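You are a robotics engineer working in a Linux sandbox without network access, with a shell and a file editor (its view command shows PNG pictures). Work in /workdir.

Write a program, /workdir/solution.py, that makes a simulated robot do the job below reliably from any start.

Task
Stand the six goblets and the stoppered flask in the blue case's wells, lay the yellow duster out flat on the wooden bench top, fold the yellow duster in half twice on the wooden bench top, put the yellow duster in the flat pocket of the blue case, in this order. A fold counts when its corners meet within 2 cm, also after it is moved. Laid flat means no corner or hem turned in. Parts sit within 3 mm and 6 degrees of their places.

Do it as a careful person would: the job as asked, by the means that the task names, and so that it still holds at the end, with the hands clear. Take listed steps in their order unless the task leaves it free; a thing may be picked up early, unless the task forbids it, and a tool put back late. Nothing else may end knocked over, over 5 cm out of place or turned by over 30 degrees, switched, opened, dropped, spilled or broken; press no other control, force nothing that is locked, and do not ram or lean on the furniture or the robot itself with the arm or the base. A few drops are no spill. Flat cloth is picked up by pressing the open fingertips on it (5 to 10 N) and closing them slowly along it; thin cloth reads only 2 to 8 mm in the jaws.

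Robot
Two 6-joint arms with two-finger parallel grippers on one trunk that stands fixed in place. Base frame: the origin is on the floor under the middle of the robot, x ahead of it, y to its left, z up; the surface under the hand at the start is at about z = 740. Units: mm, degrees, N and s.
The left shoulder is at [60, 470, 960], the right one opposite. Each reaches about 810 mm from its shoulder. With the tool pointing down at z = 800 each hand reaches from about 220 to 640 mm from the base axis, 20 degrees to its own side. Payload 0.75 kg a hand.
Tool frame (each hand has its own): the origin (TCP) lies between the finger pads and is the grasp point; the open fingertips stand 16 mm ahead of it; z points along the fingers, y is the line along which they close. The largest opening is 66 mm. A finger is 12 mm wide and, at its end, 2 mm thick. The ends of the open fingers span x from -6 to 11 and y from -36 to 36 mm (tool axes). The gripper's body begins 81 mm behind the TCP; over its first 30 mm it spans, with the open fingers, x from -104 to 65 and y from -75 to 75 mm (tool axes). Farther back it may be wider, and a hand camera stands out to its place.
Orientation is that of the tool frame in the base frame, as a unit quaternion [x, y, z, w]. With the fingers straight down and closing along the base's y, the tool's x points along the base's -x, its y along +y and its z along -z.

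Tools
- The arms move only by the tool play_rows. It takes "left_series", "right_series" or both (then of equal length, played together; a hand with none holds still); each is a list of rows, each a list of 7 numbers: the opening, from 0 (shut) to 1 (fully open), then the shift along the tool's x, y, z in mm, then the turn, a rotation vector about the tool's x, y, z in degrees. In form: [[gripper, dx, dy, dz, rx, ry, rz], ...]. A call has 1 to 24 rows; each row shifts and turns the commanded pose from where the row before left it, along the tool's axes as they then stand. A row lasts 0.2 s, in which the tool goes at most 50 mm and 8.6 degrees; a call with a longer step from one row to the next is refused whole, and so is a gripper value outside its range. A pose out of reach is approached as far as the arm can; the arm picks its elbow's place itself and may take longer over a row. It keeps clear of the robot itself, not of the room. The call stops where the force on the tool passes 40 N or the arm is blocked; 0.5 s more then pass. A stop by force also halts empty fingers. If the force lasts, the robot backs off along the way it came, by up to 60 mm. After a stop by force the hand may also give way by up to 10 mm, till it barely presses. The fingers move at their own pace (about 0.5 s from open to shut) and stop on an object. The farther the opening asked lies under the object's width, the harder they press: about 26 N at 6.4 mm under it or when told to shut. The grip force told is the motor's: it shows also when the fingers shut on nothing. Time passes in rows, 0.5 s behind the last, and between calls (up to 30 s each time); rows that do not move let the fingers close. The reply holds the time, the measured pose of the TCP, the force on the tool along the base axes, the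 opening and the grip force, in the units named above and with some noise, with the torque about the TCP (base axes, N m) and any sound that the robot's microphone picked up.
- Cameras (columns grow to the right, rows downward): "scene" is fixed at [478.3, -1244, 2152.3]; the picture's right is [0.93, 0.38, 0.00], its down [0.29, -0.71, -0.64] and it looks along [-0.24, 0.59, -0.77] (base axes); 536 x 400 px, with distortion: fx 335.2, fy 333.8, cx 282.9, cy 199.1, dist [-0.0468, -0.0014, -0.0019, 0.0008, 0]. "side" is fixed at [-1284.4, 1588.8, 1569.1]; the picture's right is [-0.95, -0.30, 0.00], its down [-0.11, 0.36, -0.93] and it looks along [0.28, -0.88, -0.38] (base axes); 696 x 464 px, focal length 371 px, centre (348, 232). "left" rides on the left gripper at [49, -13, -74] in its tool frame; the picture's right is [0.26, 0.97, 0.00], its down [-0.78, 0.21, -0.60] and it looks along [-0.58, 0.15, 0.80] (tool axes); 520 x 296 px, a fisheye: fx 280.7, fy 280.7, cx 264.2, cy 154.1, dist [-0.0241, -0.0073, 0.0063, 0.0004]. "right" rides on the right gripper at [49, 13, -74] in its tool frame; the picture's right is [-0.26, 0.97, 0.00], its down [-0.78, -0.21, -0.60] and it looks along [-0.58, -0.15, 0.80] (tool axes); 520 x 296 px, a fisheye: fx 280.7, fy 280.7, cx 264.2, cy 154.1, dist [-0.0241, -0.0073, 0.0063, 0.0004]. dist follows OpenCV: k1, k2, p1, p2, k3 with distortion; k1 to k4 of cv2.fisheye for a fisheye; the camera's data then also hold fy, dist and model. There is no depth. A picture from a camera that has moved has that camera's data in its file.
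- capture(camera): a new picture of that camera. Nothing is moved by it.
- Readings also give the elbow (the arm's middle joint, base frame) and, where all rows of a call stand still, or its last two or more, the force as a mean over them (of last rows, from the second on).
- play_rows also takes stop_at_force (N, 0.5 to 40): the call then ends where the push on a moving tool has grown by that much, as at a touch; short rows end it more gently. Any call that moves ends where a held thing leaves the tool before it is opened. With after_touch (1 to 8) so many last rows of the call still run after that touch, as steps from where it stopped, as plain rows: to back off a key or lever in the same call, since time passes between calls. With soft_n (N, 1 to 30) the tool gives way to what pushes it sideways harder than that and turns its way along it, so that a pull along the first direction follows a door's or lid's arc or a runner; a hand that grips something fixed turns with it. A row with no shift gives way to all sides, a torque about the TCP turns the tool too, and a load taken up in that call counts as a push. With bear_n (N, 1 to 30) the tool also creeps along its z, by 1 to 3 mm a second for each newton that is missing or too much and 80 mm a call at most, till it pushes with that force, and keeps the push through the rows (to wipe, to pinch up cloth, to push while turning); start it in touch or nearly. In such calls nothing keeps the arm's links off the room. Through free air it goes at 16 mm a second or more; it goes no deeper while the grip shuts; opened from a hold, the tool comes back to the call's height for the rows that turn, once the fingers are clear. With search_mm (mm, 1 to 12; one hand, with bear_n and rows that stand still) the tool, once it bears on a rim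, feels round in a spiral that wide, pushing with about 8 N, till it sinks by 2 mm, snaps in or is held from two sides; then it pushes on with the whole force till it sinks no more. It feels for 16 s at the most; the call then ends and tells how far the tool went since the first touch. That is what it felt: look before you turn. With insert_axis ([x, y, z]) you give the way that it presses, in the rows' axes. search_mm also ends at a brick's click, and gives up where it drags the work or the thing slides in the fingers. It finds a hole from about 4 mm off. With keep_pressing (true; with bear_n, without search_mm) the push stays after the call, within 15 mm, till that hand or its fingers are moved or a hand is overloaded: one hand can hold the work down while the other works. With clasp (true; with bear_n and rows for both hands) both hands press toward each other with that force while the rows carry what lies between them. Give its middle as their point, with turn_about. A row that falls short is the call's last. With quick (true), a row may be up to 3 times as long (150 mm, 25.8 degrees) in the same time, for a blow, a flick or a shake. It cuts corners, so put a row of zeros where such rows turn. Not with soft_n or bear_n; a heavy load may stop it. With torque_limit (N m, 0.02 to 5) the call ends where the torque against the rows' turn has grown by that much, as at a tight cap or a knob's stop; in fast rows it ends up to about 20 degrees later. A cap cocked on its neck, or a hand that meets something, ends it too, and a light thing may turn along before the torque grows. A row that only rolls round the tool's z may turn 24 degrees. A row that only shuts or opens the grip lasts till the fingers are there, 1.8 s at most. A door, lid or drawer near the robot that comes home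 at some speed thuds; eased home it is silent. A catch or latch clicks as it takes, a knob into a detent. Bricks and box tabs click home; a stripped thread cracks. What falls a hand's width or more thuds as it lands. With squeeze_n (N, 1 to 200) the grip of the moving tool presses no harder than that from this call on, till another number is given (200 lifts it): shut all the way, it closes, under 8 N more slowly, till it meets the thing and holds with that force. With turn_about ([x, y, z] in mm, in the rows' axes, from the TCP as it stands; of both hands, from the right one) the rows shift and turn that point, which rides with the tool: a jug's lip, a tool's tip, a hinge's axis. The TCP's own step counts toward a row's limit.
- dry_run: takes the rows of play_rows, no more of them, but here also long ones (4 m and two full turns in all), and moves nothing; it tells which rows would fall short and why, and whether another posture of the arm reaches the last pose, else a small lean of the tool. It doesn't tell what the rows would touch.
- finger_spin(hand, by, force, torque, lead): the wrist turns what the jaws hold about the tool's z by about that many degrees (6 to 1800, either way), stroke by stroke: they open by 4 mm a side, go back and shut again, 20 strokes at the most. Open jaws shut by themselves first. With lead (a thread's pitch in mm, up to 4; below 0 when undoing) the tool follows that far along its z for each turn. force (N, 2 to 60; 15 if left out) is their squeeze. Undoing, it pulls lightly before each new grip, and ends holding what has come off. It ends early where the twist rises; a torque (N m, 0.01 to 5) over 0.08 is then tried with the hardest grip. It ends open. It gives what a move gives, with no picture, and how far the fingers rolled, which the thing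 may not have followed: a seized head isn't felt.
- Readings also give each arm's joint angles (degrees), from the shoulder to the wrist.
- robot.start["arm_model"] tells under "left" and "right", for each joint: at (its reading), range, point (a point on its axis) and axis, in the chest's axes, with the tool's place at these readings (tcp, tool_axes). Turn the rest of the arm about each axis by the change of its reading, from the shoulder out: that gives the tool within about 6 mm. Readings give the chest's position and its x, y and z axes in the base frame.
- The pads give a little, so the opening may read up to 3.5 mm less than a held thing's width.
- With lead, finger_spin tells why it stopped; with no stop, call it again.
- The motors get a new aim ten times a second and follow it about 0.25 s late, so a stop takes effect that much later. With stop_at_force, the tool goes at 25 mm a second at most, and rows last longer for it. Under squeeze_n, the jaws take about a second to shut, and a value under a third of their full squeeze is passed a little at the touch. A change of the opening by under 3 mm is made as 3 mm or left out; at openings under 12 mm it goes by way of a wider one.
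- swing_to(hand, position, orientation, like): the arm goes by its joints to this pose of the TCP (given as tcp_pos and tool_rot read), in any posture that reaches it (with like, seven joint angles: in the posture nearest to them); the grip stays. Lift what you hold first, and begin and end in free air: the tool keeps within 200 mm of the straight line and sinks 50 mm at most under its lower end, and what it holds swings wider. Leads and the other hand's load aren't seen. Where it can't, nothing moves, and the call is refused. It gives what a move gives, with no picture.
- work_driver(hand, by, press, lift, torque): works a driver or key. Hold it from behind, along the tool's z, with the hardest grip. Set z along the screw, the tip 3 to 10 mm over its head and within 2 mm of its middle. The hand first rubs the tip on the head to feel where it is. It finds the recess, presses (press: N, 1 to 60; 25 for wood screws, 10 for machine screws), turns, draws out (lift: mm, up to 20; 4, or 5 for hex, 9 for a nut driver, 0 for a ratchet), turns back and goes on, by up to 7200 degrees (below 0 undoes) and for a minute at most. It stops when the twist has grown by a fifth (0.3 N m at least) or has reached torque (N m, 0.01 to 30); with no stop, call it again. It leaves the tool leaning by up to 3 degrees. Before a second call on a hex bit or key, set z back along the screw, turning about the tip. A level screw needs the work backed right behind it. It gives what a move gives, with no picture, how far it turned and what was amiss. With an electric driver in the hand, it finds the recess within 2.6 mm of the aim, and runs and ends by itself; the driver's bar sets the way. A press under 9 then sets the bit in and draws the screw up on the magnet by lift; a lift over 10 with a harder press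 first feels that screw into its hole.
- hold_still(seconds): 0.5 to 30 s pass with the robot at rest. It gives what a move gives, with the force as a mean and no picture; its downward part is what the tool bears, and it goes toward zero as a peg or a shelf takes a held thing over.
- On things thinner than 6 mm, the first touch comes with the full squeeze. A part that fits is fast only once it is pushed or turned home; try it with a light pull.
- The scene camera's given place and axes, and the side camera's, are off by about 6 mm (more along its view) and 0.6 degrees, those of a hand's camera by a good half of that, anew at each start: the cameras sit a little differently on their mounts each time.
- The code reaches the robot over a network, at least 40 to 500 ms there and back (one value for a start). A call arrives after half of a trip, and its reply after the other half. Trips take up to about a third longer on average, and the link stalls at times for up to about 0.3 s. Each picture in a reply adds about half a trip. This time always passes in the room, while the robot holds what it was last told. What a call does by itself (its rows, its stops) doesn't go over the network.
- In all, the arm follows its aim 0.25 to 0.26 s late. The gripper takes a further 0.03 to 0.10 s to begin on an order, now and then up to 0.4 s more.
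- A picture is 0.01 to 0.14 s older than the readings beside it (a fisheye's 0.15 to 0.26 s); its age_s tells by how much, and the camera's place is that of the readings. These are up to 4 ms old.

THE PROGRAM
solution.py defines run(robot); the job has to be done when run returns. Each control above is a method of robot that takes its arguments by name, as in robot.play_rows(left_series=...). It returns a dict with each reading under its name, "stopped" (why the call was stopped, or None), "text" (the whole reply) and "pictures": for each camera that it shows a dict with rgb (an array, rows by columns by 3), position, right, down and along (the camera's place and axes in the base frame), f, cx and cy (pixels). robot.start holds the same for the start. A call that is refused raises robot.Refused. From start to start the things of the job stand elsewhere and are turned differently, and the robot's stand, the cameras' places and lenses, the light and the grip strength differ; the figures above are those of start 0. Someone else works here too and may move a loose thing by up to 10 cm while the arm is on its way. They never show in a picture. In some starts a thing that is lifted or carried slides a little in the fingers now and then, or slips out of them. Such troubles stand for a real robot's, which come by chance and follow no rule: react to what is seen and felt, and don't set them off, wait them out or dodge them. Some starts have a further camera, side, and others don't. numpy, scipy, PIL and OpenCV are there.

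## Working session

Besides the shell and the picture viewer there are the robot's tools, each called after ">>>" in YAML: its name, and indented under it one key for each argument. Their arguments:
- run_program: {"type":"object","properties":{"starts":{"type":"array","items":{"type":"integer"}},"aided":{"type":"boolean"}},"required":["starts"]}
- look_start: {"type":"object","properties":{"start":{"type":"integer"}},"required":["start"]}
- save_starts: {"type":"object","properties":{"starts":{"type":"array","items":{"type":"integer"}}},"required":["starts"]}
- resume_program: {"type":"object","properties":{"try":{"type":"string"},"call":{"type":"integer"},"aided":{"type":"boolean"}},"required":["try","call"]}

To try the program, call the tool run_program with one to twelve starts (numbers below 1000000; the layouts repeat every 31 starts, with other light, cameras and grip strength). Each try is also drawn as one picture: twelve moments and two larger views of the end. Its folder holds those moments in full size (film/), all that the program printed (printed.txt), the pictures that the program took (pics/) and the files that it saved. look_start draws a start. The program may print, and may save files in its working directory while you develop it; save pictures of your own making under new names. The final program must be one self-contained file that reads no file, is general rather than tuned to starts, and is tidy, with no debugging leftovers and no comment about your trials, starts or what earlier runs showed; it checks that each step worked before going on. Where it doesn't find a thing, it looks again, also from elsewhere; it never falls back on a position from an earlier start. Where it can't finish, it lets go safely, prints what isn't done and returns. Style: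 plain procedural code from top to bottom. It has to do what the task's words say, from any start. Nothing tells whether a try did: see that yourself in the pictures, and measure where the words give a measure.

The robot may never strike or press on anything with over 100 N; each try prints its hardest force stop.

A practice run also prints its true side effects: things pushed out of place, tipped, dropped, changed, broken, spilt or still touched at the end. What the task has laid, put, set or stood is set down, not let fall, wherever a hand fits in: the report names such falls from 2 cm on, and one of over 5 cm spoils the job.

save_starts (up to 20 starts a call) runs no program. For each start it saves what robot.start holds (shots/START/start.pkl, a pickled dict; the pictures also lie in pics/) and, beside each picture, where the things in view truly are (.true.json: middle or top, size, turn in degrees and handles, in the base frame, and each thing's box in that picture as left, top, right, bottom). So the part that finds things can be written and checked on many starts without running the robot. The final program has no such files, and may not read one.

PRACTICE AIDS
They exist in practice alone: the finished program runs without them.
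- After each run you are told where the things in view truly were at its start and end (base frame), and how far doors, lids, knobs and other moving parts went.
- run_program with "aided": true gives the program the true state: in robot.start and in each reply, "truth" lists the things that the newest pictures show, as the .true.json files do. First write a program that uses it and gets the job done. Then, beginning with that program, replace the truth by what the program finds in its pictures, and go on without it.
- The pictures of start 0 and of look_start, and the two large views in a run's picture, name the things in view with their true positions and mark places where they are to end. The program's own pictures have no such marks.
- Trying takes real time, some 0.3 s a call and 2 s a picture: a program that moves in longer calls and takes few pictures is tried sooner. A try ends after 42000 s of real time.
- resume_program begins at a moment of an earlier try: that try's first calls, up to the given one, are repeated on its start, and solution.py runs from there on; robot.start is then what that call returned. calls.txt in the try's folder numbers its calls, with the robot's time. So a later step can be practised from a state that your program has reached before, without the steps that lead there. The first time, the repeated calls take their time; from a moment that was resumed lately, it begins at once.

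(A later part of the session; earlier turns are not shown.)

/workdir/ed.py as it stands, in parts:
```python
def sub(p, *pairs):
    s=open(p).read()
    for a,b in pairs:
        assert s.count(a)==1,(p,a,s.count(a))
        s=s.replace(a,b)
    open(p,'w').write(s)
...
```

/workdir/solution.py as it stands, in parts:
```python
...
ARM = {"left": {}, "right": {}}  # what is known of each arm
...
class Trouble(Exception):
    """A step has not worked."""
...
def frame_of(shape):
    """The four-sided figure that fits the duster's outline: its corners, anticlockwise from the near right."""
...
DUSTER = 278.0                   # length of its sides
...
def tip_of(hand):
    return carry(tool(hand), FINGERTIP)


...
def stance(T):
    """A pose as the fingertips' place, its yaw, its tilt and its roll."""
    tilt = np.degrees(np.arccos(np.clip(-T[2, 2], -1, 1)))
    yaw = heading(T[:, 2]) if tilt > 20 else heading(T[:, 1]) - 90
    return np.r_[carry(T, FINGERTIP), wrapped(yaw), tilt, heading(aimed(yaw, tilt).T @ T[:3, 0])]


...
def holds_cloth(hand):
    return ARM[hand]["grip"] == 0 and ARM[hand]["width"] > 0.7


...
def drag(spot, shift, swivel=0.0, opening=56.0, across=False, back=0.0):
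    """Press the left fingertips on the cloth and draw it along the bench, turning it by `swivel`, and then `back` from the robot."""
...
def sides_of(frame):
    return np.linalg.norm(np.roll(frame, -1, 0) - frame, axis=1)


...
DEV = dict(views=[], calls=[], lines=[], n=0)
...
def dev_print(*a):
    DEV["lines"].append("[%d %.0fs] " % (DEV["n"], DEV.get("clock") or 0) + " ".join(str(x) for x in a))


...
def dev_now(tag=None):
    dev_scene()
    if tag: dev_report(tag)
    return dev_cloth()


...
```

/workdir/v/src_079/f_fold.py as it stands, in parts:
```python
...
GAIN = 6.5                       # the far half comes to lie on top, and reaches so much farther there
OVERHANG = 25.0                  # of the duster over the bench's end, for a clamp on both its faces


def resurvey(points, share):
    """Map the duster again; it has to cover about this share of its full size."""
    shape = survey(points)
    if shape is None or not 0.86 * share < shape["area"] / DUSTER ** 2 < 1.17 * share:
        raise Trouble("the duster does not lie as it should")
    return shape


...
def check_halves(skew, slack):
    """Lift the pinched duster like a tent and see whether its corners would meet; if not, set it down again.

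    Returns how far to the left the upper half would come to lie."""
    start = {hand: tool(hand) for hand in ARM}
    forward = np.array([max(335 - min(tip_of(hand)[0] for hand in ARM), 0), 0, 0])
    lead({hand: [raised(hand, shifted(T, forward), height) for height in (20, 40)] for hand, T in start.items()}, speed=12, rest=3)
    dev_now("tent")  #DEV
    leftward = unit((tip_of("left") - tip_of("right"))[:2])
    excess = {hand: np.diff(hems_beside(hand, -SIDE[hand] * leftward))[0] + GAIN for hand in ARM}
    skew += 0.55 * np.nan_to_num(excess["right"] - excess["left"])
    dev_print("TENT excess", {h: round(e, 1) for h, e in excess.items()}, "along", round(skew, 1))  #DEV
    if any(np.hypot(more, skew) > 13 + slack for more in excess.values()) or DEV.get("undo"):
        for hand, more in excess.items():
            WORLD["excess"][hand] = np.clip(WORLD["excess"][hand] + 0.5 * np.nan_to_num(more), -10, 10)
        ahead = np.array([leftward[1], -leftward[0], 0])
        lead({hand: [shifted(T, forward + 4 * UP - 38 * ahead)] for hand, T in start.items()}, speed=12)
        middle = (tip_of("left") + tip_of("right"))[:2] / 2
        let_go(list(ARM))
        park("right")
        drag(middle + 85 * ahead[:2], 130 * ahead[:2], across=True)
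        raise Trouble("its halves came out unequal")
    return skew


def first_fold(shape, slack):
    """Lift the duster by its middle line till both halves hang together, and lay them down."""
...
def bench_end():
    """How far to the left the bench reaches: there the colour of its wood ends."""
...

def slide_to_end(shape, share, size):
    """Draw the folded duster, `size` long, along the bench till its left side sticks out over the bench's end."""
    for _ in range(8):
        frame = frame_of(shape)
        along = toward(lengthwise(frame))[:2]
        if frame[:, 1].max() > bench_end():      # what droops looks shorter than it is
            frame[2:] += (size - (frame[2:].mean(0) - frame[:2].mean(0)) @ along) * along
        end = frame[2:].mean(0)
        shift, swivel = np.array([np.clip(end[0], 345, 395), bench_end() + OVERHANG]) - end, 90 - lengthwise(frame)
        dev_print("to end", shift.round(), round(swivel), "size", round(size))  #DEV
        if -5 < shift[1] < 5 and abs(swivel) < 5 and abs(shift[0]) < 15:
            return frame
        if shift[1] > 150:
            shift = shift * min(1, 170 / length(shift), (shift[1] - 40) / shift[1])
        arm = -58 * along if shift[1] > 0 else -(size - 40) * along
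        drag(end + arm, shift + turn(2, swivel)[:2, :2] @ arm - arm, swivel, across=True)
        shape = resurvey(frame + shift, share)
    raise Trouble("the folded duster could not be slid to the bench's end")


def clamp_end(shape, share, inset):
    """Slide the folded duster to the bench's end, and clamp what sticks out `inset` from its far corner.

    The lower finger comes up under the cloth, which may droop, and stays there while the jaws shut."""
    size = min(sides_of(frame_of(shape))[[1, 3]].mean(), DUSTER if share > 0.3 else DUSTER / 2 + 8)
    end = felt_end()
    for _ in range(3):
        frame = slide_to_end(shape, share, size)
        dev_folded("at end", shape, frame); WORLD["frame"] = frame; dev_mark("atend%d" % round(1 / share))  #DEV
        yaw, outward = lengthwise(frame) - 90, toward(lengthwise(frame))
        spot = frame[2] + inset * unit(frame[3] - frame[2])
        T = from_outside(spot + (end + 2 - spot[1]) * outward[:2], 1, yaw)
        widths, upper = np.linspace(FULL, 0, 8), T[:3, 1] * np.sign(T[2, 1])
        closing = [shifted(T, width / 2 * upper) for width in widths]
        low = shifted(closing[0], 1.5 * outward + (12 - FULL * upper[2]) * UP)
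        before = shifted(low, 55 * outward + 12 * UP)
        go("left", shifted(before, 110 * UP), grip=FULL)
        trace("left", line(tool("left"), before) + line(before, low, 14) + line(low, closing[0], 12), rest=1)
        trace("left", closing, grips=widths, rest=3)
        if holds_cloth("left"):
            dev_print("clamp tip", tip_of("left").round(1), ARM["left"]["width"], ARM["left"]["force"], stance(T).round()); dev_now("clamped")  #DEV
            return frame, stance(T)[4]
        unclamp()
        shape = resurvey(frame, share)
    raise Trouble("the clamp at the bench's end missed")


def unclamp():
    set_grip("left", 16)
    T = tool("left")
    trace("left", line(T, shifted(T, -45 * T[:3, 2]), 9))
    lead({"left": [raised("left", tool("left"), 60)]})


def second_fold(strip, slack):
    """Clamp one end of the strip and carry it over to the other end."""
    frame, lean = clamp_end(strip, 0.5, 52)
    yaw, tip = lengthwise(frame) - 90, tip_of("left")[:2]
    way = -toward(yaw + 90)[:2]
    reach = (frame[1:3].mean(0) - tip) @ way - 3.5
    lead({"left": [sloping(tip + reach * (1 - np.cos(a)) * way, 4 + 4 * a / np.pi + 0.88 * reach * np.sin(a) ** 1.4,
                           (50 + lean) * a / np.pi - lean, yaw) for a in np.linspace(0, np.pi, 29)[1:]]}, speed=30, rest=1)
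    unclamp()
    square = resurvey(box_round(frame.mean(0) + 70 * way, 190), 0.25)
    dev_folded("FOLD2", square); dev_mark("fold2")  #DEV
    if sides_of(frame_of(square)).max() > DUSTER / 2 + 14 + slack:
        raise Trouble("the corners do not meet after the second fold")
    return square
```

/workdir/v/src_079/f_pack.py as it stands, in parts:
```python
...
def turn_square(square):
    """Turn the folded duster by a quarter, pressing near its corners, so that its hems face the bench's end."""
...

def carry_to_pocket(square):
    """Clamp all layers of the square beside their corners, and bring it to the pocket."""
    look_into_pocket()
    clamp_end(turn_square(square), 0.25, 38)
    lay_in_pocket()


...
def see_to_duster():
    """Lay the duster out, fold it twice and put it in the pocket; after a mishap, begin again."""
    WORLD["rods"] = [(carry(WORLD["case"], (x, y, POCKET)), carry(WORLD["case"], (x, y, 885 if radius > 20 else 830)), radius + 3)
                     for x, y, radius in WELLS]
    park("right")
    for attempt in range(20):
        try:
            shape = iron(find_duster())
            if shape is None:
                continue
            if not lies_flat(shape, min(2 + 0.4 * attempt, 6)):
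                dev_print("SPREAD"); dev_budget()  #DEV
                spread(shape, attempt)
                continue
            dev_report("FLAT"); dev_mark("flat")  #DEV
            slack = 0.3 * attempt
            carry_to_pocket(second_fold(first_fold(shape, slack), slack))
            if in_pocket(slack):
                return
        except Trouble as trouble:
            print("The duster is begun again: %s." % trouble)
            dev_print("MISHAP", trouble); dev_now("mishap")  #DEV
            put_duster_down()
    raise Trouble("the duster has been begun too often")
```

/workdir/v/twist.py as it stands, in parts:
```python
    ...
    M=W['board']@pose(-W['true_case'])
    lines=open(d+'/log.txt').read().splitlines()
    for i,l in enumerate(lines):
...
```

```bash
cd /workdir && grep -H "clamp tip\|FOLD2\|FOLD1\|PACKED\|at end\|turned" runs/0{55,57,58,61,72,73,74,75,76,77,78,79}*/log.txt | sed -e 's/runs\///; s/\/log.txt//; s/corners \[\[.*\]\] APART/APART/' | cut -c1-150
```

```text
057_start0:[218 427s] turned open 0.26 top 764.0 corners [[433.0, 518.0, 741.0], [421.0, 531.0, 744.0], [444.0, 518.0, 749.0], [423.0, 524.0, 741.0]] 
061_start13:[259 548s] FOLD1 area 40683 sides [143, 282, 144, 280] dents [1, 4, 8, 1] open 0.51 APART [5, 12]
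061_start13:[289 613s] at end area 40683 sides [141, 274, 142, 282] dents [40, 42, 313, 322] open 0.50 APART [5, 13]
061_start13:[293 623s] clamp tip [383.8 605.3 741.6] 2.0 [1.9 2.7 4.7] [382. 607. 742. -92.  56. -90.]
061_start13:[301 638s] FOLD2 area 20767 sides [148, 146, 141, 138] dents [1, 6, 4, 3] open 0.26 APART [3, 5, 8, 8, 9, 11]
061_start13:[309 656s] turned area 20335 sides [138, 144, 145, 140] dents [5, 1, 5, 3] open 0.26 APART [4, 5, 7, 7, 8, 10]
061_start13:[327 686s] at end area 20335 sides [140, 143, 146, 141] dents [7, 6, 46, 38] open 0.26 APART [4, 5, 9, 9, 9, 10]
061_start13:[331 700s] clamp tip [411.9 605.9 738.8] 6.7 [2.7 3.7 4.3] [411. 607. 742. -89.  56. -90.]
061_start13:[342 731s] PACKED area 19438 sides [138, 137, 139, 140] dents [4, 1, 3, 4] open 0.26 APART [3, 3, 5, 8, 9, 10]
061_start13:[343 732s] room 15 off [-7. -0.] turned 1
072_start3:[460 1071s] FOLD1 area 39925 sides [140, 280, 144, 276] dents [2, 9, 4, 2] open 0.50 APART [6, 9]
072_start3:[515 1197s] at end area 39925 sides [139, 278, 144, 278] dents [50, 57, 329, 326] open 0.47 APART [5, 8]
072_start3:[519 1210s] clamp tip [389.7 709.3 742.3] 2.9 [ -7.9 -10.5  11.1] [389. 712. 741. -89.  48. -90.]
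072_start3:[527 1227s] FOLD2 area 20153 sides [141, 140, 143, 140] dents [1, 1, 4, 3] open 0.27 APART [5, 6, 8, 10, 11, 11]
072_start3:[539 1263s] turned area 20281 sides [141, 142, 141, 143] dents [3, 2, 1, 4] open 0.26 APART [5, 6, 7, 9, 10, 10]
072_start3:[546 1276s] at end area 20281 sides [141, 141, 141, 143] dents [2, 2, 32, 35] open 0.26 APART [5, 6, 9, 10, 14, 15]
072_start3:[550 1288s] clamp tip [411.6 709.7 745.1] 3.4 [ -8.4 -11.   10. ] [411. 712. 741. -91.  44. -90.]
072_start3:[561 1326s] PACKED area 15412 sides [112, 138, 108, 138] dents [6, 2, 2, 1] open 0.21 APART [2, 4, 5, 6, 8, 9]
073_start3:[564 1329s] PACKED area 15419 sides [112, 137, 108, 138] dents [6, 2, 2, 1] open 0.21 APART [2, 4, 5, 6, 8, 9]
073_start3:[565 1331s] room 17 off [12.  4.] turned 4
073_start3:[575 1355s] PACKED area 16728 sides [120, 147, 124, 127] dents [7, 3, 12, 1] open 0.22 APART [5, 6, 12, 13, 15, 17]
073_start3:[576 1357s] room 13 off [-4.  4.] turned 5
073_start3:[586 1381s] PACKED area 17644 sides [125, 152, 131, 126] dents [8, 3, 15, 2] open 0.24 APART [5, 6, 20, 22, 23, 26]
073_start3:[587 1383s] room 6 off [-10.   4.] turned 8
074_start3:[559 1328s] PACKED area 16124 sides [129, 137, 102, 139] dents [7, 3, 0, 2] open 0.22 APART [2, 5, 6, 7, 8, 9]
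075_start1:[388 704s] FOLD1 area 40279 sides [142, 289, 141, 279] dents [1, 6, 11, 4] open 0.52 APART [9, 15]
075_start1:[439 798s] at end area 40279 sides [141, 284, 139, 272] dents [56, 47, 323, 326] open 0.50 APART [9, 18]
075_start1:[443 810s] clamp tip [385.4 669.2 743.6] 2.0 [-6.6 -8.1  9. ] [384. 668. 741. -92.  56. -90.]
075_start1:[451 824s] FOLD2 area 20473 sides [147, 148, 143, 134] dents [1, 6, 6, 4] open 0.26 APART [6, 7, 9, 9, 11, 14]
075_start1:[464 857s] turned area 20663 sides [135, 148, 149, 142] dents [4, 2, 6, 6] open 0.25 APART [6, 6, 9, 9, 10, 13]
075_start1:[472 870s] at end area 20663 sides [134, 146, 148, 144] dents [11, 8, 48, 43] open 0.25 APART [9, 9, 10, 10, 10, 15]
075_start1:[476 880s] clamp tip [418.2 666.3 745.9] 3.1 [ -8.7 -10.1  13.1] [418. 668. 741. -90.  56. -90.]
075_start1:[488 913s] PACKED area 19297 sides [143, 133, 138, 140] dents [6, 2, 2, 6] open 0.25 APART [5, 6, 9, 10, 10, 12]
075_start20:[566 1084s] FOLD1 area 41249 sides [140, 292, 145, 285] dents [1, 6, 14, 4] open 0.52 APART [21, 38]
075_start20:[613 1171s] at end area 41249 sides [139, 276, 147, 280] dents [40, 55, 316, 319] open 0.52 APART [18, 39]
075_start20:[617 1181s] clamp tip [397.8 668.1 743.9] 2.2 [-8.2 -9.9  9.3] [397. 669. 741. -89.  56. -90.]
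075_start20:[625 1195s] FOLD2 area 20425 sides [149, 146, 140, 134] dents [1, 6, 3, 10] open 0.26 APART [7, 20, 21, 36, 41, 41]
075_start20:[638 1229s] turned area 20337 sides [136, 149, 144, 139] dents [11, 1, 6, 2] open 0.26 APART [5, 21, 21, 33, 36, 36]
075_start20:[647 1243s] at end area 20337 sides [135, 149, 145, 139] dents [25, 21, 53, 24] open 0.26 APART [7, 20, 20, 33, 36, 38]
075_start20:[651 1255s] clamp tip [434.7 666.6 746.1] 2.5 [ -9.8 -10.2  12.1] [432. 669. 741. -90.  48. -90.]
075_start20:[663 1285s] PACKED area 19773 sides [133, 165, 138, 128] dents [5, 6, 10, 6] open 0.25 APART [7, 17, 19, 50, 53, 54]
075_start22:[386 797s] FOLD1 area 39949 sides [140, 293, 140, 279] dents [4, 9, 12, 7] open 0.50 APART [15, 16]
077_start22:[458 939s] FOLD1 area 39306 sides [140, 282, 139, 278] dents [5, 9, 5, 1] open 0.49 APART [6, 11]
078_start20:[625 1174s] FOLD1 area 41585 sides [157, 280, 139, 281] dents [7, 6, 6, 0] open 0.54 APART [14, 44]
079_start14:[645 1478s] FOLD1 area 38565 sides [134, 281, 140, 279] dents [1, 10, 7, 3] open 0.50 APART [1, 5]
079_start14:[687 1578s] at end area 38565 sides [139, 277, 143, 279] dents [39, 50, 319, 318] open 0.49 APART [1, 14]
079_start14:[691 1591s] clamp tip [393.5 655.1 741.6] 8.3 [-6.5 -8.8  7.4] [392. 656. 741. -90.  56. -90.]
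079_start14:[699 1608s] FOLD2 area 19725 sides [142, 153, 143, 124] dents [1, 8, 7, 7] open 0.26 APART [4, 15, 17, 22, 23, 33]
079_start14:[713 1650s] turned area 19787 sides [127, 141, 154, 142] dents [13, 1, 8, 7] open 0.25 APART [4, 15, 17, 22, 22, 32]
079_start14:[720 1664s] at end area 19787 sides [128, 139, 153, 145] dents [13, 6, 49, 40] open 0.25 APART [3, 15, 17, 29, 29, 35]
079_start14:[724 1676s] clamp tip [413.3 653.3 746.3] 3.6 [-7.7 -9.5 13.6] [412. 656. 741. -90.  56. -90.]
079_start14:[736 1711s] PACKED area 16947 sides [125, 135, 116, 145] dents [8, 3, 3, 5] open 0.23 APART [2, 18, 19, 21, 21, 23]
079_start2:[1088 2189s] FOLD1 area 38240 sides [141, 297, 130, 277] dents [8, 19, 10, 17] open 0.50 APART [20, 24]
```

```bash
cd /workdir && python3 - <<'EOF'
from ed import *
sub('src/f_fold.py',
("OVERHANG = 25.0                  # of the duster over the bench's end, for a clamp on both its faces\n",""),
("def slide_to_end(shape, share, size):\n    \"\"\"Draw the folded duster, `size` long, along the bench till its left side sticks out over the bench's end.\"\"\"",
 "def slide_to_end(shape, share, size, overhang):\n    \"\"\"Draw the folded duster, `size` long, along the bench till its left side sticks out over the bench's end.\"\"\""),
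("bench_end() + OVERHANG]","bench_end() + overhang]"),
("    for _ in range(3):\n        frame = slide_to_end(shape, share, size)","    for overhang in (23, 18, 27, 21):\n        frame = slide_to_end(shape, share, size, overhang)"),
("""        if holds_cloth("left"):
            dev_print("clamp tip", tip_of("left").round(1), ARM["left"]["width"], ARM["left"]["force"], stance(T).round()); dev_now("clamped")  #DEV
            return frame, stance(T)[4]
        unclamp()
        shape = resurvey(frame, share)
""","""        dev_print("clamp tip", tip_of("left").round(1), ARM["left"]["width"], ARM["left"]["force"], stance(T).round()); dev_now("clamped")  #DEV
        if holds_cloth("left") and ARM["left"]["width"] < 2.5 + 1.4 / share:       # thicker cloth is bunched
            return frame, stance(T)[4]
        unclamp()
        drag(frame[:2].mean(0) + 40 * outward[:2], -60 * outward[:2], across=True)
        shape = resurvey(frame - 60 * outward[:2], share)
"""),
("""    if sides_of(frame_of(square)).max() > DUSTER / 2 + 14 + slack:
        raise Trouble("the corners do not meet after the second fold")
    return square
""","""    return checked_square(square, slack)
"""),
("def second_fold(strip, slack):", '''def checked_square(square, slack):
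    """Layers that do not lie on one another make a side of the twice folded duster too long or too short."""
    if np.abs(sides_of(frame_of(square)) - DUSTER / 2 - 1).max() > 11 + slack:
        raise Trouble("the corners do not meet after the second fold")
    return square


def second_fold(strip, slack):'''),
(' or DEV.get("undo"):',':'))
sub('src/f_pack.py',
("def carry_to_pocket(square):","def carry_to_pocket(square, slack):"),
("clamp_end(turn_square(square), 0.25, 38)","clamp_end(checked_square(turn_square(square), slack + 1), 0.25, 38)"),
("carry_to_pocket(second_fold(first_fold(shape, slack), slack))","carry_to_pocket(second_fold(first_fold(shape, slack), slack), slack)"))
EOF
./build.sh t_cloth && python3 names.py solution.py; cat v/fake.py | head -60
```

```text
unused: ['JOB', 'gripper_body']
twice: {'run'}
from t1 import *
class Fake:
    class Refused(Exception): pass
    def __init__(s): s.T={h:chain(h,ARM[h]["q"])[0] for h in ARM}; s.q={h:ARM[h]["q"].copy() for h in ARM}; s.w={h:ARM[h]["width"] for h in ARM}; s.least=999; s.rows=0
    def reply(s):
        r=dict(stopped=None,text="")
        for h in ARM:
            q=s.q[h]; r[h+"_tcp_pos"]=s.T[h][:3,3]; r[h+"_tool_rot"]=Rotation.from_matrix(s.T[h][:3,:3]).as_quat()
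            r[h+"_joint angles"]=[q[0],q[1],0,*q[2:]]; r[h+"_grip_width"]=s.w[h]; r[h+"_torque"]=r[h+"_contact_force"]=np.zeros(3)
        return r
    def play_rows(s,**k):
        for i in range(max(len(k.get(h+"_series",[])) for h in ARM)):
            if i%2: s.apart=min(getattr(s,'apart',999),cdist(*[carry(true_tool(h,s.q[h]),np.vstack([finger_points(s.w[h]),BODY[h]])[::3]) for h in ARM]).min())
            for h,row in [(h,k[h+"_series"][i]) for h in ARM if h+"_series" in k]:
                s.T[h]=s.T[h]@pose(row[1:4],spin(row[4:])); q=joints_for(h,s.T[h],s.q[h]); s.rows+=1
                if q is None: print("  out of reach",h,s.T[h][:3,3].round()); continue
                if np.abs(q-s.q[h]).max()>40: print("  jump",h,s.q[h].round(),q.round())
                s.q[h]=q; s.w[h]=max(row[0]*66,2); s.least=min(s.least,clearance(h,true_tool(h,q),s.w[h]))
        return s.reply()
    def swing_to(s,hand,position,orientation,like):
        s.T[hand]=pose(position,Rotation.from_quat(orientation).as_matrix()); s.q[hand]=joints_for(hand,s.T[hand],s.q[hand]); return s.reply()
    def capture(s,**k): return {}
def fake(run):
    d=setup(run); S.dev_mark=S.dev_report=lambda *a:None; S.dev_now=lambda *a:np.zeros((4,3))
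    for h in ARM: ARM[h]["lag"]*=0; ARM[h]["command"]=chain(h,ARM[h]["q"])[0]
    WORLD["robot"]=f=Fake(); WORLD["bench end"]=carry(WORLD["board"],[-45,727,0])[1]
    WORLD["rods"] = [(carry(WORLD["case"], (x, y, POCKET)), carry(WORLD["case"], (x, y, 885 if radius > 20 else 830)), radius + 3) for x, y, radius in WELLS]
    return f
def put(hand,T,grip=0.0,near=USUAL):
    f=WORLD["robot"]; q=true_joints(hand,T,near); ARM[hand].update(q=q,command=chain(hand,q)[0],grip=grip,width=max(grip,2)); f.T[hand]=chain(hand,q)[0]; f.q[hand]=q; f.w[hand]=max(grip,2)
def attempt(name,fn):
    f=WORLD["robot"]; f.least=f.apart=999; f.rows=0
    try: fn(); print(name,"ok least",round(f.least),"apart",round(f.apart),"rows",f.rows)
    except (Mishap,GiveUp) as e: print(name,"FAILS",e,[l.strip()[-40:] for l in traceback.format_exc().splitlines() if "line" in l and "solution" in l])
```

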